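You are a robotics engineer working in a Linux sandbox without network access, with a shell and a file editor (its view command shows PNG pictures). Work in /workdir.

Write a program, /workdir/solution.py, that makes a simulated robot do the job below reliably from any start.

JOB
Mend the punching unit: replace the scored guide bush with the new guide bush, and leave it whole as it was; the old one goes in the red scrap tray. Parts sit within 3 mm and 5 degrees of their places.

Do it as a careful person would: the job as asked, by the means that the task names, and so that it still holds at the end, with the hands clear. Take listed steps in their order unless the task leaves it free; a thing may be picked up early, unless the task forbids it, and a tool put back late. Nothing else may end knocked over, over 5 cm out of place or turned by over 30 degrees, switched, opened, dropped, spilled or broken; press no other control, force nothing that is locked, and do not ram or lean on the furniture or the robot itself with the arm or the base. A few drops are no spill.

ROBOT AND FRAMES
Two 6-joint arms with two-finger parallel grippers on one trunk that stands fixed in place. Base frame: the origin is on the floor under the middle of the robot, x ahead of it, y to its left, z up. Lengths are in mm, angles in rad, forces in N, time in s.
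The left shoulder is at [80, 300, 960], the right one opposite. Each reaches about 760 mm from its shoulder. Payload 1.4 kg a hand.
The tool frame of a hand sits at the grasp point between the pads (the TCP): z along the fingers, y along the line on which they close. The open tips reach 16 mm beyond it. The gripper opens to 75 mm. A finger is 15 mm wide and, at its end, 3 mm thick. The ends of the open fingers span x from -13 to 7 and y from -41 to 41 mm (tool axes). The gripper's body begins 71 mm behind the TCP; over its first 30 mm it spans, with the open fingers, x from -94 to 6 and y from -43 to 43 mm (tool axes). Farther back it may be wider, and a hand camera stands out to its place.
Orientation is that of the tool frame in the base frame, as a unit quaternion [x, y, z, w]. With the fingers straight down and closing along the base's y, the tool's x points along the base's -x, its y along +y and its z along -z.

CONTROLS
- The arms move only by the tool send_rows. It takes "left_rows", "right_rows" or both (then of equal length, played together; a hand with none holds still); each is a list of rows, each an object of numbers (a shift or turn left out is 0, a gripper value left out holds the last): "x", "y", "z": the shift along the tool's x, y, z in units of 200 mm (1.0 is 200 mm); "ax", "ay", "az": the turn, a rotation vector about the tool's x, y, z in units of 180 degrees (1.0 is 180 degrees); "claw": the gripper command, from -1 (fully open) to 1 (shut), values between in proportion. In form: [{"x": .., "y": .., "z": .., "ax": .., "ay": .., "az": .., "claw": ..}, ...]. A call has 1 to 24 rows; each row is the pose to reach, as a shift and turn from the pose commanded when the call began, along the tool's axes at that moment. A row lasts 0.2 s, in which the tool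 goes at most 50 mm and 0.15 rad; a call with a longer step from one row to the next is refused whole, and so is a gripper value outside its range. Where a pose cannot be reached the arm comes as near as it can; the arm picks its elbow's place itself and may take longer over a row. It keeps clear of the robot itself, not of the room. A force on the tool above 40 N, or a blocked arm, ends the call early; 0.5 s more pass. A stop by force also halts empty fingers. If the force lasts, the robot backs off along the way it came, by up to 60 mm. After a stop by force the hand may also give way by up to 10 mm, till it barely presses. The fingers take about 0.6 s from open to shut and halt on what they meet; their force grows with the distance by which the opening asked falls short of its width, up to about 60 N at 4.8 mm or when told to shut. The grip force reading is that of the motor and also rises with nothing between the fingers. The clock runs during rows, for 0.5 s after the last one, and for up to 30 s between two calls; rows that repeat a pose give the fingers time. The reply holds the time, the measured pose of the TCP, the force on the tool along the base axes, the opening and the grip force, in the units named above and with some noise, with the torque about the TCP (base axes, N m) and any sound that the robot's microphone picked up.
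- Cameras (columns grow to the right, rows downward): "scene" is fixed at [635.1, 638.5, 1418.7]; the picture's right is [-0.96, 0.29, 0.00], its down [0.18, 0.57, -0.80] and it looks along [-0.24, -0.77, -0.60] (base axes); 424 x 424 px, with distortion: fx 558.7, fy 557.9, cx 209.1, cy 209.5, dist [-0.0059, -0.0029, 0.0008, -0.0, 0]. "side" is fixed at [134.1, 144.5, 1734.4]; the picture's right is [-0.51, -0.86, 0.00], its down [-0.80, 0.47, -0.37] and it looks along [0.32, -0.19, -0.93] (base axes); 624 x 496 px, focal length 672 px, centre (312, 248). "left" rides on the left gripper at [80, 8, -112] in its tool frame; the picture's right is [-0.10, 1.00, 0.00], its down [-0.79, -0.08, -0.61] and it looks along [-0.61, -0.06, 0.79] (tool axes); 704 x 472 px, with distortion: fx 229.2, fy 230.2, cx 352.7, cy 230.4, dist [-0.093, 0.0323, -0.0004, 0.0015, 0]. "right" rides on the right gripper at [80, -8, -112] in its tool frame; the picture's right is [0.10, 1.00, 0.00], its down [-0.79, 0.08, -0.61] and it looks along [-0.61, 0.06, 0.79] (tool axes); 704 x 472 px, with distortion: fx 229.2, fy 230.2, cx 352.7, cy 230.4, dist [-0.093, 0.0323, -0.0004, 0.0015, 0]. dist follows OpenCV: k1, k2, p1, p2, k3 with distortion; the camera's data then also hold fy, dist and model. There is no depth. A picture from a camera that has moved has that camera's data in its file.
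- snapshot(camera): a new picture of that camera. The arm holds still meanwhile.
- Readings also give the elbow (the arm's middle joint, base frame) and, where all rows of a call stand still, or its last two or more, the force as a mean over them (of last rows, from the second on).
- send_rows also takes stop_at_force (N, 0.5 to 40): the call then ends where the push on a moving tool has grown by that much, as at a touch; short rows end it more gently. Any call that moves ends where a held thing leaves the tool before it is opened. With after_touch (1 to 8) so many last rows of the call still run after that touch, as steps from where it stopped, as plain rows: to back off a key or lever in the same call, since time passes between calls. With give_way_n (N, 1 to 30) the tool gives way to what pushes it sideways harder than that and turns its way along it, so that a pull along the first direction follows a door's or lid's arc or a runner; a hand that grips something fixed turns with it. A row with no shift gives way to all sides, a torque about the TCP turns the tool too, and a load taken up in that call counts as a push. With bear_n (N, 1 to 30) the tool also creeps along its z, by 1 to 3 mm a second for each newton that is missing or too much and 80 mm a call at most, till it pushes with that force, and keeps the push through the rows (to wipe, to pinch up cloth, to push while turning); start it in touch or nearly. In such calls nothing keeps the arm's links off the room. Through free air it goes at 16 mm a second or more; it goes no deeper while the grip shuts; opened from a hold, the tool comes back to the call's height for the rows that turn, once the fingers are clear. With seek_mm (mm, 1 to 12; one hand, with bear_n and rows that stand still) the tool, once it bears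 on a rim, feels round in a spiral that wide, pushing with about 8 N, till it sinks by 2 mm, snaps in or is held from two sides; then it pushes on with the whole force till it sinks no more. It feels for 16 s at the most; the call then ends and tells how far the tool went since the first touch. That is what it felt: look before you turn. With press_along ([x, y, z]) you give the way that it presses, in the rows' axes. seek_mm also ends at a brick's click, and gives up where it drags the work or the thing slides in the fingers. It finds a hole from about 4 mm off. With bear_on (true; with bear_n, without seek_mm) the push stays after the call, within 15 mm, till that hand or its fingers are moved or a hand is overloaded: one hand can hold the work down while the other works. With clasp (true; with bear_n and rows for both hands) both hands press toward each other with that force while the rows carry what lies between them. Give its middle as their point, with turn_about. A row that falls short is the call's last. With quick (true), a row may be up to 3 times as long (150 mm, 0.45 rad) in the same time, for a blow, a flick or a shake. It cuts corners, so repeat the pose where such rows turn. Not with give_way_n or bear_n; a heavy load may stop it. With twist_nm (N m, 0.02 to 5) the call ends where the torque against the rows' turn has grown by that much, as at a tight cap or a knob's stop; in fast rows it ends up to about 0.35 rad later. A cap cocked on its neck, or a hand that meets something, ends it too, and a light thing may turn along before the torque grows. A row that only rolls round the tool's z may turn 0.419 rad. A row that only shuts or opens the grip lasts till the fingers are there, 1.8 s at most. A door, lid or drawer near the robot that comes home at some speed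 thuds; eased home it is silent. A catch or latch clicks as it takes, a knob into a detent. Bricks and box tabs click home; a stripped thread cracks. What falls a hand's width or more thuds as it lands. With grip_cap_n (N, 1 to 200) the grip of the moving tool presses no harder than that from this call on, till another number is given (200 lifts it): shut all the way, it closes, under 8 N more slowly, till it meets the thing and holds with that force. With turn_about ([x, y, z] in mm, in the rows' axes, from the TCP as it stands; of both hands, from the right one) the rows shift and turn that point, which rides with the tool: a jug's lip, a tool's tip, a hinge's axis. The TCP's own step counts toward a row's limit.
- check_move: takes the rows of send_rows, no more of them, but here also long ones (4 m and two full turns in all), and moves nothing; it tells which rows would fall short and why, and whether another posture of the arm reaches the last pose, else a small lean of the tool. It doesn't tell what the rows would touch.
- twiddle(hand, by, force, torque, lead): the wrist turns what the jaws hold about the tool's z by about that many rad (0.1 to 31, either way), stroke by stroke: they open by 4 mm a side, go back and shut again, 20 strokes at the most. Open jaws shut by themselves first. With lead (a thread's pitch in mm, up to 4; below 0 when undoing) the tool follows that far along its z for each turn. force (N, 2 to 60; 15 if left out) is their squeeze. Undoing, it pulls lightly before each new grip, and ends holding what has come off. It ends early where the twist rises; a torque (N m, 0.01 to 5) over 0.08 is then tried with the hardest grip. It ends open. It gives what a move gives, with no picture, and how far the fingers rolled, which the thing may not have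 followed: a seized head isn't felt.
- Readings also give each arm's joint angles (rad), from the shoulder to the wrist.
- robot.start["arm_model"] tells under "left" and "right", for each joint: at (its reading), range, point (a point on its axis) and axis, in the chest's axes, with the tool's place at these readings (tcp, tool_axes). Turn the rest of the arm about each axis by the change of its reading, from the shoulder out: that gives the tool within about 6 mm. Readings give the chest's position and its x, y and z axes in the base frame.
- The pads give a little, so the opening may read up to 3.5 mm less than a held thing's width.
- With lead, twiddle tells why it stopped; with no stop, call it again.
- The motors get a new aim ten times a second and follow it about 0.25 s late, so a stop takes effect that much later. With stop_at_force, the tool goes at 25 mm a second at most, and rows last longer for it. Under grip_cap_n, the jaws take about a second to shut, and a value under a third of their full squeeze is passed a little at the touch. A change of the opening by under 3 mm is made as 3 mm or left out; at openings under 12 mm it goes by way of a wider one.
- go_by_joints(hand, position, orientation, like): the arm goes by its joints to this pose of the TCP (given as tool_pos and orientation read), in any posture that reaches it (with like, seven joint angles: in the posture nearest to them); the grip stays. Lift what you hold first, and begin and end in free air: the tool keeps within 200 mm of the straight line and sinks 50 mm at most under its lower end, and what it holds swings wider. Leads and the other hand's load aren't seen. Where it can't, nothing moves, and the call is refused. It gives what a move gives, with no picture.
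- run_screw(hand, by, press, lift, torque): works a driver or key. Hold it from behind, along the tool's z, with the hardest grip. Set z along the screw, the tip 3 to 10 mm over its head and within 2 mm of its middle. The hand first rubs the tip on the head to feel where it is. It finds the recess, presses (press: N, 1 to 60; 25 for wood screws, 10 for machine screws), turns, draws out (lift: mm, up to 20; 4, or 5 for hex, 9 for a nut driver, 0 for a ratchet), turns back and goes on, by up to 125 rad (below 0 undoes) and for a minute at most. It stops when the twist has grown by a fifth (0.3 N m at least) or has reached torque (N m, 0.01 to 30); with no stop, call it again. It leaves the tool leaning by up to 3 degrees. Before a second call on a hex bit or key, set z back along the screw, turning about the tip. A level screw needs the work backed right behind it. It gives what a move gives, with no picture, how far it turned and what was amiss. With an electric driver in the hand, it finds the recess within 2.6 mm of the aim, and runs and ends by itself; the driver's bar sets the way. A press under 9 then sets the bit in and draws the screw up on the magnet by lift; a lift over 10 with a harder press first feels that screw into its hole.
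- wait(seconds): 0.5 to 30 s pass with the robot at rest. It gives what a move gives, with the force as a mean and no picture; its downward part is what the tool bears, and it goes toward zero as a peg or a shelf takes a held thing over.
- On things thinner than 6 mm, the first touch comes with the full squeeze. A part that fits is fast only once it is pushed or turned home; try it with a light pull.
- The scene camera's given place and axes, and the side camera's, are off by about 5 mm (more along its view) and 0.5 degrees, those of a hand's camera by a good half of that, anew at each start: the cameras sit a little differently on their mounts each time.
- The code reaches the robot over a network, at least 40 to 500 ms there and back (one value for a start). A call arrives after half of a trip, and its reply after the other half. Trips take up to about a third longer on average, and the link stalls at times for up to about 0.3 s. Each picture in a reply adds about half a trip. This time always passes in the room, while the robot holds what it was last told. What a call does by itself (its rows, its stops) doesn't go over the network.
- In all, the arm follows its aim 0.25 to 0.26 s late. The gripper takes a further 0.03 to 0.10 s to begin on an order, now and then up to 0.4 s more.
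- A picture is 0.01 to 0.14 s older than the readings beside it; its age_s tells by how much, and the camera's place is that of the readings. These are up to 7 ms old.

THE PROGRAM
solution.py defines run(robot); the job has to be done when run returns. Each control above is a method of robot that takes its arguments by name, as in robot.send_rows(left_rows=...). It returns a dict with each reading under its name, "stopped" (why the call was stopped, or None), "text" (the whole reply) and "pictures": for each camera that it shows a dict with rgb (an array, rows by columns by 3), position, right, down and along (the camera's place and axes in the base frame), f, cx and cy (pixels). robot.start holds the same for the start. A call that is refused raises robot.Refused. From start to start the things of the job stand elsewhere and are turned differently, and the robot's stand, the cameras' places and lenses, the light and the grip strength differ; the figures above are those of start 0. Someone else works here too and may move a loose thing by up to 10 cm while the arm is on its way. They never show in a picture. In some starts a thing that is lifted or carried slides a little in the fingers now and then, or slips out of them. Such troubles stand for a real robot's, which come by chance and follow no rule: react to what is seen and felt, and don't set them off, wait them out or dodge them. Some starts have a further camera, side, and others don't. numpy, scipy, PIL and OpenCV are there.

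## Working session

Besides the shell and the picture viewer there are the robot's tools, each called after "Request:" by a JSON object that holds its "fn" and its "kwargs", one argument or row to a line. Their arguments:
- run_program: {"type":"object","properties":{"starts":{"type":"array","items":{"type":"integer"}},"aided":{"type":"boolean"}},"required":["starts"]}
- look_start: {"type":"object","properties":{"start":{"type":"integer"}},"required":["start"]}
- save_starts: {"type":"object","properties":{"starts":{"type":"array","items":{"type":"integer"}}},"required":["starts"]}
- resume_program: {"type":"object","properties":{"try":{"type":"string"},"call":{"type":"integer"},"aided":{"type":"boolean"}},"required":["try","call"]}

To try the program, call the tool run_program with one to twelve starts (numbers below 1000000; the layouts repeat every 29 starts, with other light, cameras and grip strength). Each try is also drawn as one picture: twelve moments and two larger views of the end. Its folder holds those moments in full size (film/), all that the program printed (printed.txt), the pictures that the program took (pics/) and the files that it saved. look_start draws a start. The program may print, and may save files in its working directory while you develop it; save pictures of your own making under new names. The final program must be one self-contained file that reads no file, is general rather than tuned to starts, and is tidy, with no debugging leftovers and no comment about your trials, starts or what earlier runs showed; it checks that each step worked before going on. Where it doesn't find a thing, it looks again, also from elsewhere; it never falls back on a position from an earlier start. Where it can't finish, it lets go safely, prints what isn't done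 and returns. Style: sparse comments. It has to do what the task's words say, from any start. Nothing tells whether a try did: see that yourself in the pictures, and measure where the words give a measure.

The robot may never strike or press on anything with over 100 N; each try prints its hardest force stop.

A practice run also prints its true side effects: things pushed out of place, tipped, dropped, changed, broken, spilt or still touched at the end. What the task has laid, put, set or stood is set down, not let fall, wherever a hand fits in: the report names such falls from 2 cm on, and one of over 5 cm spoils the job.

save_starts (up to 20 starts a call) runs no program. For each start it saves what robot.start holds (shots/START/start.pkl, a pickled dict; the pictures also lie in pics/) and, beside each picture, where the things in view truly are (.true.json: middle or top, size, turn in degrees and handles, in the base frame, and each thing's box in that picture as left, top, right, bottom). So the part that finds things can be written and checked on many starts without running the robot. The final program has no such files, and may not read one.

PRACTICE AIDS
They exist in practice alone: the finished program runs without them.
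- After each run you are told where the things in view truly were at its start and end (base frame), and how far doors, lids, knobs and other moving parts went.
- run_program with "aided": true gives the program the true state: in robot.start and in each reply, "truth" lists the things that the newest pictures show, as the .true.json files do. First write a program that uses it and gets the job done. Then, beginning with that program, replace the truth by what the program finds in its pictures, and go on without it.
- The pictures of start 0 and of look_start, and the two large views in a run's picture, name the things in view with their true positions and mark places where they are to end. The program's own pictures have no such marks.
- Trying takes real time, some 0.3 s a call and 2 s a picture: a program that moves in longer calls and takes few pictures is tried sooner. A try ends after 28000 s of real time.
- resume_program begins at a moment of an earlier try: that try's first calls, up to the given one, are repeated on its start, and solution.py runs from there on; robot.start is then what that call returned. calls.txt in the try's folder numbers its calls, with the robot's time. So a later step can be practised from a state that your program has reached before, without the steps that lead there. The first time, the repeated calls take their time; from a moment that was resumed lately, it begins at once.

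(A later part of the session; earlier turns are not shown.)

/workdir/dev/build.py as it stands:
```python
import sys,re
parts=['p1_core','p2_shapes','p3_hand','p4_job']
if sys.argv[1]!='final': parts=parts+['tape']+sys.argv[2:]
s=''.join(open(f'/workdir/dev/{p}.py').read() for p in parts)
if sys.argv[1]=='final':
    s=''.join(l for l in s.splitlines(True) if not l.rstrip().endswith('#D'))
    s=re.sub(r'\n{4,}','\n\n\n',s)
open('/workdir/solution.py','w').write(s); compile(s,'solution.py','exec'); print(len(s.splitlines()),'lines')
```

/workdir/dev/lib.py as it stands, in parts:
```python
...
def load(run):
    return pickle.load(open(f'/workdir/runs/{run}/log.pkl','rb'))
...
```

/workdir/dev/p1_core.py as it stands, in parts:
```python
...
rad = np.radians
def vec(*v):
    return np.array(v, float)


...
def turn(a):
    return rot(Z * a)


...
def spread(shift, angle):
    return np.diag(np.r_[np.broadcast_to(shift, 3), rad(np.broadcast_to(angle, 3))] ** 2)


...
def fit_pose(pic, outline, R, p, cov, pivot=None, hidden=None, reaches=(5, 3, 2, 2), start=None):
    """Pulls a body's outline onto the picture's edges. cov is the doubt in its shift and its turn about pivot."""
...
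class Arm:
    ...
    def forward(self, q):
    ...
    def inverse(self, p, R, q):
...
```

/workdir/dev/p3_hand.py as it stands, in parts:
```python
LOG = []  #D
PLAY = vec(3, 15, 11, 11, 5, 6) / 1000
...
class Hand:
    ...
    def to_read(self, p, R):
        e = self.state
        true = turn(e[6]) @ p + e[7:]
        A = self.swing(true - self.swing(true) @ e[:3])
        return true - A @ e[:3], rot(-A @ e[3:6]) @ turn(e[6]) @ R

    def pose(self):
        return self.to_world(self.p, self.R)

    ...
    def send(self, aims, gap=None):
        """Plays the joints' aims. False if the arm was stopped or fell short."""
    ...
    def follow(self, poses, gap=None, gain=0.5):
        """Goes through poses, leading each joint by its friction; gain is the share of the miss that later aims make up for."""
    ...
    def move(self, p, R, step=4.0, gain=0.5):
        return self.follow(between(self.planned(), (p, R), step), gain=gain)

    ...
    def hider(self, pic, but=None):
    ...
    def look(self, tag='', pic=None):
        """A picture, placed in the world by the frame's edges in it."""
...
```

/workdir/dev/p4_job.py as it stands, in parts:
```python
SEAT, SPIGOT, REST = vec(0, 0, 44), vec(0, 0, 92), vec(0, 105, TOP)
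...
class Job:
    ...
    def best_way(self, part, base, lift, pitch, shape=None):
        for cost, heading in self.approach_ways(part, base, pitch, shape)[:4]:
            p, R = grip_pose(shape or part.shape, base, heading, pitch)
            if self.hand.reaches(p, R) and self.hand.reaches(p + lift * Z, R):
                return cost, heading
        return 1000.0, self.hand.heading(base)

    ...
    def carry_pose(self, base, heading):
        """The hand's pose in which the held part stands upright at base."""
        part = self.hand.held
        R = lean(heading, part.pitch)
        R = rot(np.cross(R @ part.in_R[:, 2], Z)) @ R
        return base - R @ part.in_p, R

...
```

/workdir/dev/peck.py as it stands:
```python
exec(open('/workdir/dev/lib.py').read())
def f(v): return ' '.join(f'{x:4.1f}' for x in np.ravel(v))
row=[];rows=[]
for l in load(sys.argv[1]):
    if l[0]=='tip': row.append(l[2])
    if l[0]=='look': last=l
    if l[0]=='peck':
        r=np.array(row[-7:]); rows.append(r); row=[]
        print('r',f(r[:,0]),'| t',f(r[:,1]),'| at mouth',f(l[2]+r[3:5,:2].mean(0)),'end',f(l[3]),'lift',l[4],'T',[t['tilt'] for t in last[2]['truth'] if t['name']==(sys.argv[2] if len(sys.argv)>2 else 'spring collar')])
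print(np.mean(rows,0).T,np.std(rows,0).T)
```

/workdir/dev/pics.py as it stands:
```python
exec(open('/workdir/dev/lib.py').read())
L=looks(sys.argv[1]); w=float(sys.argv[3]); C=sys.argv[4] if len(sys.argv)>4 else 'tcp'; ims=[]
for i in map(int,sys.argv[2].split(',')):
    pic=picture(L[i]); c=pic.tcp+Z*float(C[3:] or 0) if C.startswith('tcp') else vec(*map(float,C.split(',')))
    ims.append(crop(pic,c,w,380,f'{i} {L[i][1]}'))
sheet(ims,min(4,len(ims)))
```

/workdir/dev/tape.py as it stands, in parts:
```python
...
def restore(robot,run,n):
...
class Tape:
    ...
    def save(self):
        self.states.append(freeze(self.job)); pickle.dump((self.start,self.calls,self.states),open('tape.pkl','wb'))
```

```bash
cd /workdir && python3 dev/peck.py 015_start0 'guide bush' | cut -c1-220; python3 dev/peck.py 016_start0 'stripper spring' | cut -c60-220; python3 dev/pics.py 010_start0 34,38,39,42 70 tcp-40
```

```text
r  0.4  1.5 -0.2 -1.4 -0.4  0.2 -0.1 | t -0.2 -0.0  0.6  0.6  0.8  0.1  0.5 | at mouth -0.9  2.1 end -0.3  2.2 81.5 lift 0 T [0]
r  2.3  0.3 -0.2  0.2  0.4  0.8  0.8 | t  0.8  0.8 -1.0  0.1 -0.3 -0.5 -0.7 | at mouth -0.8  1.3 end -0.6  2.3 81.4 lift 0 T [0]
r  0.6  1.1 -1.2 -1.0 -0.6  0.7  1.6 | t  0.5  0.1  0.6  0.4  0.3 -0.4 -0.5 | at mouth -1.4  0.1 end  0.7 -0.6 81.3 lift 0 T [1]
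r  4.0  1.6 -0.7 -0.6  0.4  0.5  1.1 | t -0.4 -0.7 -0.4  0.2 -0.4 -0.1 -0.2 | at mouth  0.9 -0.4 end  1.8 -0.9 81.4 lift 0 T [0]
r  0.7 -0.8 -0.4  0.1  0.5  0.1  0.2 | t  0.1  0.4 -0.5  0.5 -0.1  0.0  0.8 | at mouth  0.5 -1.3 end  0.3 -1.9 81.3 lift 0 T [0]
r -0.9 -0.8 -0.0 -1.7 -1.5  1.0  1.6 | t  0.1 -0.1 -0.1  0.9  0.5  0.4  0.3 | at mouth -0.8  0.8 end  2.0  1.0 81.3 lift 0 T [1]
r  2.0  0.5 -0.2 -0.2 -0.6  0.4  0.9 | t  0.1  0.2  0.1  0.2  0.2 -0.1 -0.1 | at mouth -0.9  1.1 end  0.3  1.0 79.4 lift 0 T [0]
r  0.4 -1.3  0.1  0.3  0.1  2.8  1.7 | t -0.7 -0.6  0.3 -0.5 -0.7 -1.1 -0.7 | at mouth -0.4 -0.7 end  1.1 -0.8 81.1 lift 0 T [1]
r  0.7  0.2  0.3 -0.3 -0.3  0.6  1.0 | t -0.3 -0.0  0.3  0.5  0.3  0.9  0.8 | at mouth -1.5  0.1 end -0.4 -0.9 81.0 lift 0 T [1]
r  3.1  1.8  1.8 -1.1 -0.4 -0.4  0.4 | t -0.2 -0.3 -0.9 -0.1 -0.0 -1.2 -0.7 | at mouth -1.7 -0.8 end -1.0 -0.7 79.1 lift 0 T [1]
r  2.5 -0.5 -2.3 -2.6 -1.0 -1.3 -1.0 | t -0.8 -0.6 -0.0  0.2 -0.3 -0.1  0.2 | at mouth -1.0 -0.8 end -0.7 -0.9 79.2 lift 0 T [0]
r  2.2 -0.6 -0.7  0.7  1.6  1.5  2.5 | t -0.3 -0.2  0.8  1.3  1.1  0.9  1.1 | at mouth  1.1  2.7 end  2.4  2.9 81.3 lift 0 T [1]
r  7.8  2.3  2.4 -2.4 -2.7 -2.4 -1.8 | t -0.2 -0.2  0.8  0.2  0.4  0.2 -0.4 | at mouth -1.1  1.0 end -0.5  0.7 79.1 lift 0 T [0]
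r -0.1 -1.7 -2.0 -0.6  0.5  0.9  1.5 | t  0.1 -0.1 -0.2 -0.3  0.3  0.8 -0.0 | at mouth  0.1 -0.7 end  1.4 -1.1 81.0 lift 0 T [1]
r  0.7  0.3 -0.6  0.9  0.3  0.3  2.4 | t -0.7  0.2 -0.9 -0.5 -0.4 -0.4  0.4 | at mouth -0.5  1.1 end  1.2  1.6 81.0 lift 0 T [1]
r  6.5  3.1 -1.2 -1.5 -1.7 -2.1 -1.8 | t  0.8  0.2  1.2 -0.2 -0.2 -0.3 -0.5 | at mouth -1.5 -1.4 end -2.1 -1.6 79.1 lift 0 T [0]
r  0.3 -1.5 -0.0 -2.0 -2.2 -2.0 -2.0 | t  0.0  0.1 -0.0  0.7  0.5  0.5 -0.3 | at mouth -1.7  1.5 end -2.0  1.4 81.3 lift 0 T [0]
r -0.7 -0.6  0.3  0.9  0.6  0.8  0.8 | t -0.3 -0.0 -0.4  0.4  0.4  0.5  0.2 | at mouth  1.1  1.7 end  1.0  1.5 83.4 lift 0 T [1]
r -0.5 -0.2 -0.3  0.5  0.8  0.9  0.7 | t -0.8 -0.7  0.6 -0.1 -0.9 -1.1 -1.2 | at mouth -0.8 -0.4 end -0.9 -0.7 81.2 lift 0 T [1]
r  5.4  0.9  0.0 -0.2 -0.6 -0.5 -0.2 | t -1.1 -0.6 -1.0 -1.1 -0.5 -0.2  0.1 | at mouth -0.5 -2.2 end -0.6 -2.2 81.1 lift 0 T [0]
[[ 1.9  0.3 -0.3 -0.6 -0.3  0.1  0.5]
 [-0.2 -0.1 -0.   0.2  0.1 -0.1 -0. ]
 [ 1.5 -0.3 -0.5 -0.4  0.3  1.6  5.2]] [[2.4 1.3 1.  1.  1.  1.3 1.3]
 [0.5 0.4 0.6 0.5 0.5 0.6 0.6]
 [2.5 1.8 1.6 1.2 0.8 0.9 1. ]]
0  0.1  0.0  0.3 | at mouth -1.3  1.5 end  2.5  1.6 99.4 lift 0 T [0]
1 -0.1  0.1  0.9 | at mouth -0.9  1.3 end -0.1  2.6 99.2 lift 0 T [0]
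7  0.7  0.6  0.3 | at mouth -0.7  0.5 end -0.6  0.6 99.1 lift 0 T [1]
0 -0.3 -0.1 -0.0 | at mouth -0.4 -0.4 end  0.5 -2.2 99.1 lift 0 T [1]
4  0.2 -0.1 -0.2 | at mouth -1.3 -1.2 end  1.6 -1.2 99.1 lift 0 T [1]
4 -0.3 -0.2 -0.2 | at mouth  0.7 -0.2 end  0.9 -0.5 99.3 lift 0 T [0]
1 -0.2 -0.3  0.5 | at mouth -0.1  0.9 end -0.1  1.4 99.1 lift 0 T [0]
4  0.2 -0.2 -0.2 | at mouth -1.2  0.2 end -1.5 -0.1 94.9 lift 0 T [1]
6  0.3  1.3  0.1 | at mouth -1.7  0.1 end -1.7 -0.1 95.2 lift 0 T [1]
6  0.5  0.5  0.4 | at mouth -1.7 -0.2 end -1.7 -0.1 95.1 lift 0 T [0]
8  0.7  1.2 -0.2 | at mouth -1.5  0.0 end -1.2 -0.4 96.8 lift 0 T [0]
5 -1.3 -1.0 -1.1 | at mouth -1.5  0.1 end -0.9  0.0 96.6 lift 0 T [1]
5  0.5  0.1 -0.3 | at mouth -0.7  0.7 end -0.8  0.1 96.5 lift 0 T [1]
0  0.4  0.2 -0.1 | at mouth -0.8 -0.5 end -0.8  0.1 96.7 lift 0 T [1]
5  0.6 -1.0  0.2 | at mouth -0.7  1.6 end -0.6  0.2 96.5 lift 0 T [1]
7  0.8  0.8  0.9 | at mouth -0.2 -0.5 end -0.6  0.1 97.0 lift 0 T [1]
1 -0.3 -0.3 -0.2 | at mouth -0.5  0.7 end -0.6  0.1 97.1 lift 0 T [0]
0 -0.8 -1.0 -1.0 | at mouth -0.6  0.4 end -0.7  0.2 96.8 lift 0 T [1]
7  0.2 -0.4  0.1 | at mouth -0.5  0.5 end -0.7  0.2 96.7 lift 0 T [1]
5  1.5  1.1  1.4 | at mouth -0.3  0.1 end -0.7  0.2 96.8 lift 0 T [0]


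8 1.  1.1]
```

View /tmp/v.png

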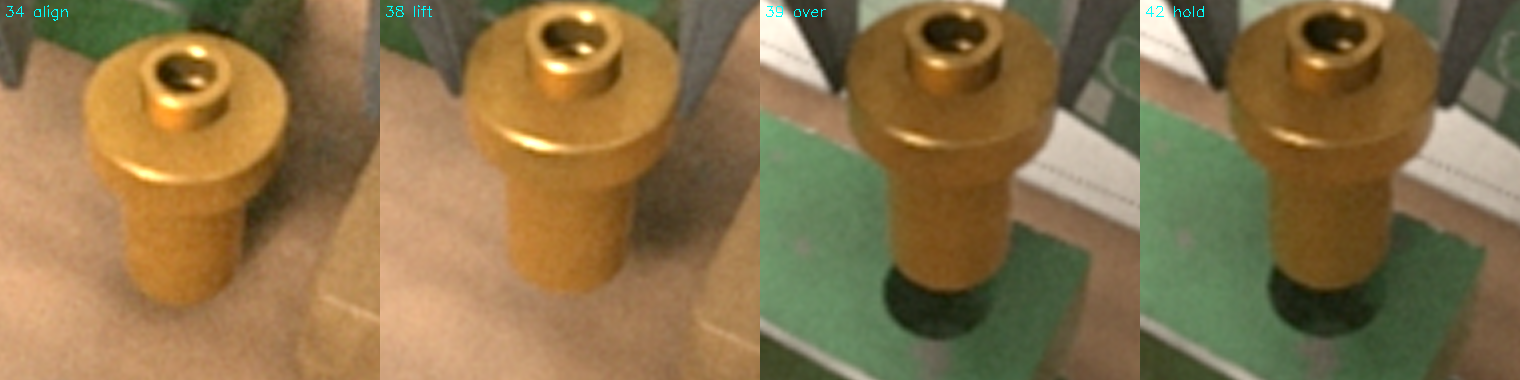

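```bash
cd /workdir && cat > dev/x5.py <<'EOF'
CALL,MOUTH=134,82
STIFF = vec(80, 80, 80, 10, 10, 10) * 1000


def run(robot):
    robot=Tape(robot); job=restore(robot,'010_start0',CALL)
    for h in job.hands:
        h.q=h.goal=h.arm.inverse(h.p,h.R,h.q)[0]; h.aim=h.arm.inverse(h.aim_p,h.aim_R,h.q)[0]; h.lead=np.zeros(6); h.trim=h.aim-h.q
    try: go(job)
    finally: pickle.dump(LOG,open('log.pkl','wb')); robot.save()
def go(job):
    hand=job.hand; part=hand.held
    h=job.best_way(part,SEAT if MOUTH==82 else SPIGOT,30,part.pitch)[1]; T=turn(h)
    def foot(): p,R=hand.pose(); return T.T@(p+R@part.in_p)-MOUTH*Z
    def to(off,z,gain=.5,tw=0): hand.move(*job.carry_pose(T@vec(*off,z+MOUTH),h+rad(tw)),gain=gain)
    def refit():
        pic=hand.look('w'); f=fit_pose(pic,part.shape.outline,part.R,part.p,spread((2,2,.1),(.5,.5,.01)),None,hand.hider(pic,part))
        part.in_p=pic.axes.T@(f.p-pic.tcp)
    def bear(F,n=4):
        _,R,J=hand.arm.forward(hand.goal); J=J[:3]+np.cross(J[3:].T,R@part.in_p).T
        aim=hand.goal+hand.lead*(0,1,1,0,0,0)+hand.trim+J.T@turn(hand.state[6])@T@F/STIFF
        hand.send([hand.aim+(aim-hand.aim)*k/n for k in range(1,n+1)])
    off=(0,0)
    to(off,20); to(off,15); refit(); to(off,12)
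    for k in range(8):
        off=turn(k*2.4)[:2,0]*(1.2 if k<4 else 2.)
        to(off,8,.25); to(off,6); refit(); to(off,4); to(off,2); to(off,0,0); to(off,-1,0)
        N=2.5; bear(vec(0,0,-N),2)
        txt=[np.r_[foot(),0,0]]; Ft,Fr=1.5,0
        for j in range(24):
            if txt[-1][2]<-4.5: break
            s=(-1)**j; want=1.6*np.sin(j*.45)
            Fr=np.clip(Fr+.12*(want-txt[-1][0]),-1.5,1.5)
            bear(vec(Fr+.16*want,s*Ft-.16*off[1],-N)); txt.append(np.r_[foot(),Fr,Ft])
            Ft=np.clip(Ft+np.clip(.12*(4-s*txt[-1][1]),-1,.5),.5,5)
        LOG.append(('tw',' '.join('(%.1f %.1f %.1f|%.1f %.1f)'%tuple(t) for t in txt)))
        bear(vec(0,0,-N)); hand.look('c')
        hand.follow([job.carry_pose(T@vec(0,0,MOUTH+z),h+rad(a)) for z,a in ((-4,2),(0,0),(3,-2),(6,0),(9,0),(12,0))],gain=.25)
EOF
python3 dev/build.py dev x5
```

```text
1116 lines
```

Request:
{"fn": "resume_program", "kwargs": {
  "try": "010_start0",
  "call": 134,
  "aided": true
}}

```text
start 0: the program ran to its end; ended at 520 s after 199 calls; force stops 0; side effects: pu bush is still touched; picture: runs/019_start0/film.png
truly, at the start (base frame, mm): guide bush middle [415.0, -159.0, 767.0], turned -17.0 degrees; stripper spring middle [483.0, -122.0, 849.0], turned -90.0 degrees; spring collar middle [483.0, -122.0, 871.0], turned -90.0 degrees; headed punch middle [483.0, -122.0, 838.0], turned -90.0 degrees; scored guide bush middle [483.0, -122.0, 811.0], turned -90.0 degrees; red scrap tray top [473.0, 100.0, 744.0], turned -90.0 degrees; blue plug gauge middle [425.0, 297.0, 773.0], turned -90.0 degrees; green plug gauge middle [449.0, 253.0, 773.0], turned -90.0 degrees; white plug gauge middle [473.0, 297.0, 773.0], turned -90.0 degrees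; tool block middle [463.0, -215.0, 755.0], turned -90.0 degrees; red plug gauge middle [497.0, 253.0, 773.0], turned -90.0 degrees; gauge block middle [473.0, 275.0, 751.0], turned -90.0 degrees; yellow plug gauge middle [521.0, 297.0, 773.0], turned -90.0 degrees; punching unit frame middle [483.0, -66.0, 781.0], turned -90.0 degrees; stamped bracket middle [417.0, 470.0, 751.0], turned -90.0 degrees; scrap tray middle [473.0, 100.0, 754.0], turned -90.0 degrees
truly, at the end (base frame, mm): guide bush middle [480.0, -125.0, 860.0], turned -21.0 degrees; stripper spring middle [483.0, -21.0, 839.0], turned -81.0 degrees; spring collar middle [501.0, -213.0, 775.0], turned -101.0 degrees; headed punch middle [495.0, -213.0, 821.0], turned -100.0 degrees; scored guide bush middle [449.0, 88.0, 771.0], turned -60.0 degrees; red scrap tray top [473.0, 100.0, 744.0], turned -90.0 degrees; punching unit frame middle [483.0, -67.0, 781.0], turned -90.0 degrees; tool block middle [463.0, -215.0, 755.0], turned -90.0 degrees; leaflet middle [678.0, -166.0, 873.0], turned -92.0 degrees; scrap tray middle [473.0, 100.0, 754.0], turned -90.0 degrees; blue plug gauge middle [425.0, 297.0, 773.0], turned -90.0 degrees; green plug gauge middle [449.0, 253.0, 773.0], turned -90.0 degrees; white plug gauge middle [473.0, 297.0, 773.0], turned -90.0 degrees; red plug gauge middle [497.0, 253.0, 773.0], turned -90.0 degrees; gauge block middle [473.0, 275.0, 751.0], turned -90.0 degrees; yellow plug gauge middle [521.0, 297.0, 773.0], turned -90.0 degrees
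```

```bash
cd /workdir && cat > dev/tw.py <<'EOF'
exec(open('/workdir/dev/lib.py').read())
name=sys.argv[2] if len(sys.argv)>2 else 'guide bush'
for l in load(sys.argv[1]):
    if l[0]=='tw': print(l[1])
    if l[0]=='look' and l[1]=='c': print('   tilt',[t['tilt'] for t in l[2]['truth'] if t['name']==name], l[4]['things'][l[4]['held']][1] if l[4]['held'] else '')
EOF
python3 dev/tw.py 019_start0
```

```text
(-0.8 0.0 -3.4|0.0 0.0) (-0.4 1.7 -3.2|0.1 1.5) (-0.2 -4.8 -3.4|0.2 1.8) (0.1 0.3 -3.3|0.4 1.7) (-0.1 -4.6 -3.0|0.6 2.1) (0.1 0.3 -3.0|0.8 2.0) (1.0 -5.8 -3.3|0.9 2.5) (1.2 2.7 -4.1|0.9 2.3) (-0.2 -3.4 -7.7|0.7 2.4)
   tilt [0] [-0.5  0.4 74.5]
(-2.9 -0.1 -3.2|0.0 0.0) (-2.9 2.5 -3.1|0.3 1.5) (0.8 -3.5 -3.0|0.8 1.7) (0.8 2.2 -2.8|0.8 1.7) (0.8 -6.9 -3.0|0.9 2.0) (2.1 0.0 -3.1|1.0 1.6) (1.7 -6.1 -3.0|0.9 2.1) (2.5 0.2 -3.3|0.8 1.8) (1.2 -6.9 -2.8|0.5 2.3) (0.8 0.8 -2.9|0.3 1.9) (-0.1 -5.3 -3.4|0.0 2.3) (-1.3 1.9 -4.0|-0.2 2.2) (-2.2 -4.6 -5.3|-0.2 2.4)
   tilt [1] [-1.3 -1.1 77.3]
(-2.4 -1.1 -2.1|0.0 0.0) (-2.2 2.6 -2.3|0.3 1.5) (-1.4 -3.1 -2.5|0.6 1.7) (1.0 5.2 -2.3|0.9 1.8) (1.6 -4.5 -2.4|1.0 1.6) (2.2 4.6 -2.1|1.0 1.6) (2.3 -2.8 -2.6|0.9 1.5) (2.1 4.7 -2.5|0.7 1.7) (1.9 -2.6 -2.9|0.5 1.6) (-0.2 3.8 -3.0|0.1 1.7) (-0.7 -1.9 -3.2|0.0 1.8) (-0.5 4.0 -2.9|-0.1 2.0) (-1.0 -1.9 -3.1|-0.2 2.0) (-1.0 4.3 -5.6|-0.3 2.3)
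   tilt [2] [-1.  -0.1 76.7]
(-2.1 1.5 -3.2|0.0 0.0) (-2.1 3.7 -2.9|0.3 1.5) (-1.6 -1.3 -2.9|0.6 1.5) (-1.0 4.9 -2.6|0.9 1.9) (2.0 -5.4 -2.3|1.2 1.8) (3.5 3.0 -2.6|1.2 1.6) (2.5 -4.3 -3.5|0.9 1.7) (2.8 1.6 -3.5|0.7 1.7) (2.6 -3.7 -3.2|0.4 2.0) (2.3 1.7 -3.0|-0.0 2.0) (1.5 -4.5 -3.4|-0.5 2.3) (0.6 2.2 -3.3|-0.8 2.2) (-1.4 -3.2 -3.9|-1.1 2.4) (-0.8 2.9 -7.4|-1.1 2.5)
   tilt [2] [-0.6  0.5 74.5]
(-3.7 0.7 -0.5|0.0 0.0) (-3.3 4.0 -0.5|0.4 1.5) (-0.7 -3.6 -2.1|0.9 1.5) (0.6 5.3 -2.0|1.2 1.6) (1.2 -4.2 -2.6|1.3 1.4) (2.2 4.3 -2.3|1.3 1.4) (1.7 -3.1 -2.4|1.2 1.3) (0.6 5.3 -2.7|1.1 1.4) (0.5 -1.4 -2.8|1.0 1.3) (0.0 3.6 -3.2|0.9 1.6) (-0.7 -1.8 -3.4|0.7 1.6) (-0.6 4.4 -3.0|0.6 1.9) (-0.9 -1.9 -3.7|0.5 1.9) (-0.8 4.0 -4.0|0.5 2.1) (-0.4 -2.1 -4.3|0.5 2.1) (-0.6 4.2 -3.6|0.5 2.3) (-0.2 -2.4 -3.5|0.7 2.3) (-0.3 4.6 -3.1|0.9 2.5) (1.7 -3.3 -2.8|1.1 2.4) (1.9 3.5 -3.1|1.1 2.5) (1.6 -3.0 -3.2|1.0 2.6) (1.6 3.8 -3.1|0.9 2.7) (-0.6 -2.3 -3.0|0.7 2.7) (0.2 6.1 -2.8|0.7 2.9) (-0.6 -2.5 -2.9|0.5 2.7)
   tilt [2] [-0.8 -0.3 79.3]
(-0.3 0.8 -3.0|0.0 0.0) (-0.3 1.8 -2.7|0.0 1.5) (-0.4 -3.5 -3.2|0.2 1.8) (0.2 1.9 -2.6|0.3 1.8) (0.0 -3.9 -3.1|0.5 2.1) (0.8 5.8 -2.6|0.7 2.1) (1.4 -2.6 -3.1|0.7 1.9) (1.7 3.5 -2.9|0.7 2.0) (1.1 -2.7 -3.6|0.5 2.1) (-0.3 4.1 -4.2|0.2 2.3) (-0.8 -2.1 -7.6|0.1 2.2)
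   tilt [2] [-0.8 -0.1 74.2]
(-2.5 1.6 -0.9|0.0 0.0) (-2.4 3.1 -1.1|0.3 1.5) (-1.7 -4.4 -1.4|0.7 1.6) (2.5 3.3 -2.7|1.0 1.6) (1.8 -4.3 -3.1|0.9 1.6) (1.7 1.5 -3.2|0.9 1.6) (1.6 -4.4 -3.5|0.8 1.9) (1.9 1.7 -3.6|0.7 1.9) (1.1 -4.4 -3.4|0.5 2.1) (-0.4 2.6 -3.7|0.3 2.1) (-0.9 -3.7 -3.9|0.2 2.3) (-0.8 2.7 -4.5|0.1 2.3) (-0.8 -3.7 -4.3|0.0 2.5) (-0.8 2.8 -4.1|-0.0 2.5) (-1.2 -3.7 -5.2|-0.0 2.6)
   tilt [3] [-0.8 -0.3 77.8]
(-1.7 -1.7 -0.6|0.0 0.0) (-2.0 5.6 -0.5|0.2 1.5) (-2.1 -2.6 -2.5|0.5 1.3) (-1.5 6.0 -2.6|0.9 1.5) (1.0 -3.6 -2.1|1.3 1.2) (2.0 4.8 -2.2|1.4 1.3) (2.0 -1.9 -2.3|1.3 1.2) (2.0 4.7 -3.0|1.1 1.4) (1.3 -2.1 -3.4|0.9 1.4) (-0.3 4.8 -3.0|0.6 1.6) (-1.0 -1.3 -3.3|0.5 1.5) (-0.5 4.5 -3.1|0.4 1.8) (-0.8 -1.6 -4.2|0.3 1.8) (-0.9 4.5 -4.5|0.3 2.0)
   tilt [2] [-0.8 -0.4 78.3]
```

```bash
cd /workdir
cat > dev/x5.py <<'EOF'
CALL,MOUTH,N,ENTRY=134,82,5.0,-7
STIFF = vec(80, 80, 80, 10, 10, 10) * 1000


def run(robot):
    robot=Tape(robot); job=restore(robot,'010_start0',CALL)
    for h in job.hands:
        h.q=h.goal=h.arm.inverse(h.p,h.R,h.q)[0]; h.aim=h.arm.inverse(h.aim_p,h.aim_R,h.q)[0]; h.lead=np.zeros(6); h.trim=h.aim-h.q
    try: go(job)
    finally: pickle.dump(LOG,open('log.pkl','wb')); robot.save()
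def go(job):
    hand=job.hand; part=hand.held
    h=job.best_way(part,SEAT if MOUTH==82 else SPIGOT,30,part.pitch)[1]; T=turn(h)
    def foot(): p,R=hand.pose(); return T.T@(p+R@part.in_p)-MOUTH*Z
    def to(off,z,gain=.5,tw=0): hand.move(*job.carry_pose(T@vec(*off,z+MOUTH),h+rad(tw)),gain=gain)
    def refit():
        pic=hand.look('w'); f=fit_pose(pic,part.shape.outline,part.R,part.p,spread((2,2,.1),(.5,.5,.01)),None,hand.hider(pic,part))
        part.in_p=pic.axes.T@(f.p-pic.tcp)
    def bear(F,n=4):
        _,R,J=hand.arm.forward(hand.goal); J=J[:3]+np.cross(J[3:].T,R@part.in_p).T
        aim=hand.goal+hand.lead*(0,1,1,0,0,0)+hand.trim+J.T@turn(hand.state[6])@T@F/STIFF
        hand.send([hand.aim+(aim-hand.aim)*k/n for k in range(1,n+1)])
    off=(0,0)
    to(off,20); to(off,15); refit(); to(off,12)
    for k in range(8):
        off=turn(k*2.4)[:2,0]*(1.2 if k<4 else 2.)
        to(off,8,.25); to(off,6); refit(); to(off,4); to(off,2); to(off,0,0); to(off,-1,0)
        bear(vec(0,0,-N),2)
        txt=[np.r_[foot(),0,0]]; Ft,Fr={1:1+.2*N,-1:1+.2*N},0
        for j in range(24):
            if txt[-1][2]<ENTRY: break
            s=(-1)**j; want=off[0]+(1+j/10)*np.sin(j*.45)
            Fr=np.clip(Fr+.12*(want-txt[-1][0]),-1.5,1.5)
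            bear(vec(Fr+.16*(want-off[0]),s*Ft[s],-N)); txt.append(np.r_[foot(),Fr,Ft[s]])
            Ft[s]=np.clip(Ft[s]+np.clip(.16*(4-s*(txt[-1][1]-off[1])),-1,.6),.5,5)
        LOG.append(('tw',' '.join('(%.1f %.1f %.1f|%.1f %.1f)'%tuple(t) for t in txt)))
        bear(vec(0,0,-N)); hand.look('c')
        hand.follow([job.carry_pose(T@vec(0,0,MOUTH+z),h+rad(a)) for z,a in ((-8,0),(-4,2),(0,0),(3,-2),(6,0),(9,0),(12,0))],gain=.25)
EOF
python3 dev/build.py dev x5
```

```text
1116 lines
```

Request:
{"fn": "resume_program", "kwargs": {
  "try": "010_start0",
  "call": 134,
  "aided": true
}}

```text
start 0: the program ran to its end; ended at 598 s after 251 calls; force stops 0; side effects: pu bush is still touched; picture: runs/020_start0/film.png
truly, at the start (base frame, mm): guide bush middle [415.0, -159.0, 767.0], turned -17.0 degrees; stripper spring middle [483.0, -122.0, 849.0], turned -90.0 degrees; spring collar middle [483.0, -122.0, 871.0], turned -90.0 degrees; headed punch middle [483.0, -122.0, 838.0], turned -90.0 degrees; scored guide bush middle [483.0, -122.0, 811.0], turned -90.0 degrees; red scrap tray top [473.0, 100.0, 744.0], turned -90.0 degrees; blue plug gauge middle [425.0, 297.0, 773.0], turned -90.0 degrees; green plug gauge middle [449.0, 253.0, 773.0], turned -90.0 degrees; white plug gauge middle [473.0, 297.0, 773.0], turned -90.0 degrees; tool block middle [463.0, -215.0, 755.0], turned -90.0 degrees; red plug gauge middle [497.0, 253.0, 773.0], turned -90.0 degrees; gauge block middle [473.0, 275.0, 751.0], turned -90.0 degrees; yellow plug gauge middle [521.0, 297.0, 773.0], turned -90.0 degrees; punching unit frame middle [483.0, -66.0, 781.0], turned -90.0 degrees; stamped bracket middle [417.0, 470.0, 751.0], turned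 -90.0 degrees; scrap tray middle [473.0, 100.0, 754.0], turned -90.0 degrees
truly, at the end (base frame, mm): guide bush middle [486.0, -122.0, 863.0], turned -22.0 degrees; stripper spring middle [483.0, -21.0, 839.0], turned -80.0 degrees; spring collar middle [501.0, -213.0, 775.0], turned -101.0 degrees; headed punch middle [495.0, -213.0, 821.0], turned -100.0 degrees; scored guide bush middle [449.0, 88.0, 771.0], turned -60.0 degrees; red scrap tray top [473.0, 100.0, 744.0], turned -90.0 degrees; punching unit frame middle [483.0, -66.0, 781.0], turned -90.0 degrees; tool block middle [463.0, -215.0, 755.0], turned -90.0 degrees; leaflet middle [678.0, -166.0, 873.0], turned -92.0 degrees; scrap tray middle [473.0, 100.0, 754.0], turned -90.0 degrees; blue plug gauge middle [425.0, 297.0, 773.0], turned -90.0 degrees; green plug gauge middle [449.0, 253.0, 773.0], turned -90.0 degrees; white plug gauge middle [473.0, 297.0, 773.0], turned -90.0 degrees; red plug gauge middle [497.0, 253.0, 773.0], turned -90.0 degrees; gauge block middle [473.0, 275.0, 751.0], turned -90.0 degrees; yellow plug gauge middle [521.0, 297.0, 773.0], turned -90.0 degrees
```

```bash
cd /workdir && python3 dev/tw.py 020_start0
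```

```text
(-0.1 0.9 -3.4|0.0 0.0) (0.3 2.9 -3.2|0.2 2.0) (0.0 -2.4 -3.4|0.3 2.0) (0.6 2.9 -3.2|0.6 2.2) (0.4 -2.3 -3.1|0.8 2.2) (0.6 3.2 -3.0|1.1 2.4) (1.8 -6.2 -3.1|1.3 2.5) (2.2 2.2 -3.3|1.3 2.5) (2.0 -4.0 -3.3|1.2 2.2) (2.1 2.2 -3.2|1.0 2.8) (1.6 -3.5 -3.7|0.7 2.2) (1.8 2.2 -3.5|0.4 3.1) (1.1 -3.8 -3.8|0.1 2.3) (-6.9 4.1 -9.7|-0.1 3.4)
   tilt [10] [-7.1 -1.  72.4]
(-2.5 0.8 -2.2|0.0 0.0) (-2.5 2.7 -2.1|0.2 2.0) (-3.4 -7.0 -3.4|0.4 2.0) (-3.2 2.3 -3.6|0.9 2.3) (-3.0 -2.5 -4.0|1.3 1.4) (-2.5 2.6 -3.7|1.5 2.7) (-2.3 -2.8 -3.4|1.5 1.5) (-2.2 2.7 -3.4|1.5 3.1) (-2.6 -2.9 -3.7|1.5 1.6) (-2.4 3.0 -3.6|1.5 3.4) (-2.8 -2.7 -3.9|1.5 1.6) (-2.4 3.1 -3.8|1.5 3.7) (-2.7 -2.8 -4.1|1.4 1.7) (-2.6 3.4 -4.0|1.4 4.0) (-2.6 -3.6 -3.5|1.5 1.7) (-2.1 3.4 -3.9|1.5 4.2) (-2.1 -2.9 -4.0|1.5 1.7) (-1.6 3.4 -3.7|1.5 4.4) (-1.8 -3.0 -3.6|1.5 1.7) (-1.6 3.3 -3.5|1.5 4.7) (-1.8 -3.4 -3.6|1.5 1.8) (-1.4 3.6 -3.5|1.5 4.9) (-1.9 -3.0 -3.9|1.5 1.7) (-1.8 3.5 -3.5|1.4 5.0) (-2.4 -3.1 -3.9|1.2 1.8)
   tilt [11] [-1.9 -0.6 79.2]
(-1.3 -0.9 -3.1|0.0 0.0) (-1.3 2.2 -3.2|0.2 2.0) (-1.3 -3.0 -3.2|0.4 2.0) (-1.1 1.9 -2.9|0.7 2.1) (-1.1 -4.3 -3.1|1.0 2.3) (-0.9 1.3 -3.2|1.3 2.2) (-0.8 -4.7 -3.2|1.5 2.5) (-0.7 1.1 -3.0|1.5 2.5) (-0.9 -4.7 -3.0|1.5 2.6) (-0.6 3.7 -3.1|1.5 2.7) (-1.0 -3.3 -3.3|1.4 2.6) (-0.9 3.5 -3.0|1.3 2.6) (-1.2 -6.0 -2.8|1.2 3.0) (-1.6 3.8 -3.1|1.1 2.5) (-1.8 -2.0 -3.3|1.2 2.8) (-1.6 3.9 -3.4|1.5 2.3) (-1.2 -4.1 -3.2|1.5 3.3) (-1.1 1.7 -2.9|1.5 2.1) (-0.8 -6.5 -3.3|1.5 3.5) (-0.5 3.3 -3.1|1.5 2.3) (-0.5 -6.4 -3.2|1.5 3.3) (-0.2 -0.4 -3.3|1.5 2.2) (-0.7 -6.6 -3.2|1.5 3.1) (-0.4 3.6 -3.2|1.4 2.7) (-1.3 -6.0 -3.5|1.2 2.9)
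   tilt [11] [ 0.6 -4.1 79.8]
(-1.1 1.5 -2.0|0.0 0.0) (-0.9 3.8 -2.1|0.2 2.0) (-1.2 -4.2 -3.4|0.5 2.0) (-0.9 2.3 -3.1|0.8 2.2) (-1.0 -2.9 -3.5|1.2 1.8) (-0.7 2.4 -3.2|1.5 2.6) (-1.1 -3.1 -3.2|1.5 1.8) (-0.9 2.6 -3.5|1.5 3.0) (-1.1 -3.1 -3.6|1.5 1.8) (-0.8 2.9 -3.4|1.5 3.4) (-1.0 -3.2 -3.3|1.5 1.8) (-1.1 3.0 -3.6|1.5 3.7) (-1.4 -3.1 -3.5|1.5 1.8) (-1.0 3.2 -3.3|1.5 4.0) (-1.2 -3.2 -3.5|1.5 1.8) (-0.9 3.2 -3.4|1.5 4.3) (-0.9 -3.0 -3.5|1.5 1.8) (-0.6 3.5 -3.5|1.5 4.6) (-0.7 -3.1 -3.4|1.5 1.8) (-0.5 3.7 -3.5|1.5 4.8) (-1.0 -3.2 -3.6|1.5 1.8) (-0.7 3.9 -3.2|1.5 5.0) (-1.1 -2.7 -3.4|1.5 1.7) (-0.8 3.6 -3.1|1.5 5.0) (-1.3 -3.2 -3.4|1.4 1.8)
   tilt [11] [-1.  -0.2 79.3]
(-8.9 -0.2 -3.1|0.0 0.0) (-8.4 3.7 -5.0|0.8 2.0) (-6.3 -2.8 -4.9|1.5 2.0) (-5.9 2.9 -5.2|1.5 2.0) (-6.0 -2.8 -6.0|1.5 2.2) (-5.8 2.9 -5.9|1.5 2.1) (-6.3 -3.7 -5.8|1.5 2.5) (-6.0 3.0 -5.5|1.5 2.2) (-5.9 -3.4 -5.6|1.5 2.6) (-6.1 2.8 -6.0|1.5 2.3) (-5.9 -3.6 -5.5|1.5 2.8) (-6.1 3.1 -5.6|1.5 2.5) (-6.2 -3.7 -5.7|1.5 2.9) (-5.8 3.2 -5.6|1.5 2.6) (-6.1 -3.5 -5.8|1.5 3.0) (-5.5 3.3 -5.4|1.5 2.6) (-5.6 -3.6 -5.9|1.5 3.1) (-5.1 3.6 -5.5|1.5 2.7) (-5.6 -3.9 -5.8|1.5 3.2) (-5.3 3.2 -5.6|1.5 2.7) (-5.4 -3.9 -5.4|1.5 3.3) (-5.2 3.1 -5.4|1.5 2.8) (-5.7 -3.9 -5.8|1.5 3.4) (-5.1 3.2 -5.6|1.5 2.9) (-5.9 -4.0 -5.8|1.5 3.5)
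   tilt [9] [-6.8 -3.6 76.2]
(0.0 -0.5 -2.9|0.0 0.0) (0.1 2.6 -2.8|0.2 2.0) (0.1 -3.0 -2.7|0.4 2.0) (0.7 2.3 -2.6|0.7 2.0) (0.3 -3.5 -2.9|1.0 2.3) (0.8 1.9 -2.4|1.4 2.2) (0.7 -3.5 -2.7|1.5 2.6) (0.8 2.0 -2.6|1.5 2.3) (0.4 -4.5 -2.7|1.5 2.8) (0.7 1.3 -2.7|1.5 2.5) (0.7 -5.8 -2.4|1.4 2.9) (0.4 1.9 -2.9|1.3 2.7) (0.5 -5.2 -2.6|1.2 2.8) (0.6 3.6 -2.6|1.2 2.9) (0.2 -4.3 -2.8|1.2 2.8) (0.8 1.7 -2.8|1.4 2.8) (0.9 -6.1 -2.7|1.5 2.9) (1.5 3.5 -2.7|1.5 3.0) (1.7 -2.9 -2.5|1.5 2.8) (2.0 3.3 -2.3|1.5 2.9) (1.7 -4.2 -2.4|1.5 3.1) (1.8 2.3 -2.6|1.5 2.8) (1.7 -5.3 -2.6|1.5 3.2) (1.6 3.4 -2.5|1.3 2.9) (1.0 -7.4 -2.5|1.0 3.2)
   tilt [10] [ 3.2 -4.3 80.1]
(-4.2 1.9 -2.1|0.0 0.0) (-3.6 4.5 -2.1|0.4 2.0) (-4.1 -5.6 -3.3|0.9 2.0) (-2.8 2.7 -3.2|1.4 2.2) (-3.1 -2.0 -3.3|1.5 1.4) (-2.7 3.4 -3.4|1.5 2.8) (-3.0 -2.0 -3.8|1.5 1.5) (-2.9 3.5 -3.5|1.5 3.2) (-3.0 -1.6 -3.5|1.5 1.5) (-2.9 3.6 -3.5|1.5 3.5) (-3.3 -2.8 -3.5|1.5 1.5) (-2.8 3.8 -3.1|1.5 3.9) (-3.0 -1.5 -3.4|1.5 1.4) (-2.9 3.9 -3.4|1.5 4.3) (-3.1 -2.6 -3.2|1.5 1.5) (-2.7 3.9 -3.4|1.5 4.6) (-2.8 -2.3 -3.3|1.5 1.4) (-2.6 4.1 -3.4|1.5 4.9) (-2.1 -2.4 -3.7|1.5 1.4) (-1.9 4.0 -3.4|1.5 5.0) (-1.7 -2.4 -3.4|1.5 1.3) (-1.8 4.3 -3.2|1.5 5.0) (-2.5 -1.9 -3.2|1.5 1.3) (-2.1 4.0 -3.3|1.5 5.0) (-2.4 -2.5 -3.5|1.4 1.3)
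   tilt [10] [-2.7 -0.1 79.4]
(-6.8 -1.5 -3.1|0.0 0.0) (-8.1 5.2 -6.9|0.7 2.0) (-7.4 -1.0 -8.0|1.5 2.0)
   tilt [9] [-7.8 -2.5 74. ]
```

```bash
cd /workdir
cat > dev/x5.py <<'EOF'
CALL,MOUTH,N,FROM,ENTRY=134,82,1.8,4.5,-12
STIFF = vec(80, 80, 80, 10, 10, 10) * 1000


def run(robot):
    robot=Tape(robot); job=restore(robot,'010_start0',CALL)
    for h in job.hands:
        h.q=h.goal=h.arm.inverse(h.p,h.R,h.q)[0]; h.aim=h.arm.inverse(h.aim_p,h.aim_R,h.q)[0]; h.lead=np.zeros(6); h.trim=h.aim-h.q
    try: go(job)
    finally: pickle.dump(LOG,open('log.pkl','wb')); robot.save()
def go(job):
    hand=job.hand; part=hand.held
    h=job.best_way(part,SEAT if MOUTH==82 else SPIGOT,30,part.pitch)[1]; T=turn(h)
    def foot(): p,R=hand.pose(); return T.T@(p+R@part.in_p)-MOUTH*Z
    def to(off,z,gain=.5,tw=0): hand.move(*job.carry_pose(T@vec(*off,z+MOUTH),h+rad(tw)),gain=gain)
    def refit():
        pic=hand.look('w'); f=fit_pose(pic,part.shape.outline,part.R,part.p,spread((2,2,.1),(.5,.5,.01)),None,hand.hider(pic,part))
        part.in_p=pic.axes.T@(f.p-pic.tcp)
    def bear(p,R,F,n=4):
        q=hand.goal=hand.arm.inverse(*hand.to_read(p,R),hand.goal)[0]
        _,R,J=hand.arm.forward(q); hand.lead=np.clip(10*np.linalg.solve(J,[0,0,np.sign(F[2]),0,0,0]),-PLAY,PLAY)*(0,1,1,0,0,0)
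        J=J[:3]+np.cross(J[3:].T,R@part.in_p).T
        aim=q+hand.lead+hand.trim+J.T@turn(hand.state[6])@T@F/STIFF
        hand.send([hand.aim+(aim-hand.aim)*k/n for k in range(1,n+1)])
    off=(0,0)
    to(off,20); to(off,15); refit(); to(off,12)
    for k in range(10):
        off=turn(k*2.4)[:2,0]*(1.2 if k<5 else 2.)
        to(off,8,.25); to(off,6); refit(); to(off,4); to(off,2); to(off,0,0)
        bear(*job.carry_pose(T@vec(*off,MOUTH),h),vec(0,0,-N),2)
        txt=[np.r_[foot(),0,0]]; Ft,Fr={1:1.5,-1:1.5},0
        for j in range(40):
            z=txt[-1][2]
            if z<ENTRY: break
            s=(-1)**j; want=off[0]+(1+j/12)*np.sin(j*.35)
            Fr=np.clip(Fr+.1*(want-txt[-1][0]),-1.2,1.2) if z>-FROM else Fr*.7
            bear(*job.carry_pose(T@vec(*off,MOUTH+z),h),vec(Fr+.12*(want-off[0])*(z>-FROM),s*Ft[s],-N-.8*max(0,-z-FROM))); txt.append(np.r_[foot(),Fr,Ft[s]])
            Ft[s]=np.clip(Ft[s]+np.clip(.16*(4-s*(txt[-1][1]-off[1])),-1,.5),.5,3.5)
        LOG.append(('tw',' '.join('(%.1f %.1f %.1f)'%tuple(t[:3]) for t in txt)+' F %.1f %.1f'%(Ft[1],Ft[-1])))
        bear(*job.carry_pose(T@vec(*off,MOUTH+z),h),vec(0,0,-1)); hand.look('c')
        hand.follow([job.carry_pose(T@vec(0,0,MOUTH+z),h+rad(a)) for z,a in ((-12,0),(-8,0),(-4,2),(0,0),(3,-2),(6,0),(9,0),(12,0))],gain=.25)
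EOF
python3 dev/build.py dev x5
```

```text
1119 lines
```

Request:
{"fn": "resume_program", "kwargs": {
  "try": "010_start0",
  "call": 134,
  "aided": true
}}

```text
start 0: the program ran to its end; ended at 633 s after 277 calls; force stops 0; side effects: pu bush is still touched; picture: runs/021_start0/film.png
truly, at the start (base frame, mm): guide bush middle [415.0, -159.0, 767.0], turned -17.0 degrees; stripper spring middle [483.0, -122.0, 849.0], turned -90.0 degrees; spring collar middle [483.0, -122.0, 871.0], turned -90.0 degrees; headed punch middle [483.0, -122.0, 838.0], turned -90.0 degrees; scored guide bush middle [483.0, -122.0, 811.0], turned -90.0 degrees; red scrap tray top [473.0, 100.0, 744.0], turned -90.0 degrees; blue plug gauge middle [425.0, 297.0, 773.0], turned -90.0 degrees; green plug gauge middle [449.0, 253.0, 773.0], turned -90.0 degrees; white plug gauge middle [473.0, 297.0, 773.0], turned -90.0 degrees; tool block middle [463.0, -215.0, 755.0], turned -90.0 degrees; red plug gauge middle [497.0, 253.0, 773.0], turned -90.0 degrees; gauge block middle [473.0, 275.0, 751.0], turned -90.0 degrees; yellow plug gauge middle [521.0, 297.0, 773.0], turned -90.0 degrees; punching unit frame middle [483.0, -66.0, 781.0], turned -90.0 degrees; stamped bracket middle [417.0, 470.0, 751.0], turned -90.0 degrees; scrap tray middle [473.0, 100.0, 754.0], turned -90.0 degrees
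truly, at the end (base frame, mm): guide bush middle [483.0, -122.0, 857.0], turned -21.0 degrees; stripper spring middle [483.0, -21.0, 839.0], turned -81.0 degrees; spring collar middle [501.0, -213.0, 775.0], turned -101.0 degrees; headed punch middle [495.0, -213.0, 821.0], turned -100.0 degrees; scored guide bush middle [449.0, 88.0, 771.0], turned -60.0 degrees; red scrap tray top [473.0, 100.0, 744.0], turned -90.0 degrees; punching unit frame middle [483.0, -66.0, 781.0], turned -90.0 degrees; tool block middle [463.0, -215.0, 755.0], turned -90.0 degrees; leaflet middle [678.0, -166.0, 873.0], turned -92.0 degrees; scrap tray middle [473.0, 100.0, 754.0], turned -90.0 degrees; blue plug gauge middle [425.0, 297.0, 773.0], turned -90.0 degrees; green plug gauge middle [449.0, 253.0, 773.0], turned -90.0 degrees; white plug gauge middle [473.0, 297.0, 773.0], turned -90.0 degrees; red plug gauge middle [497.0, 253.0, 773.0], turned -90.0 degrees; gauge block middle [473.0, 275.0, 751.0], turned -90.0 degrees; yellow plug gauge middle [521.0, 297.0, 773.0], turned -90.0 degrees
```

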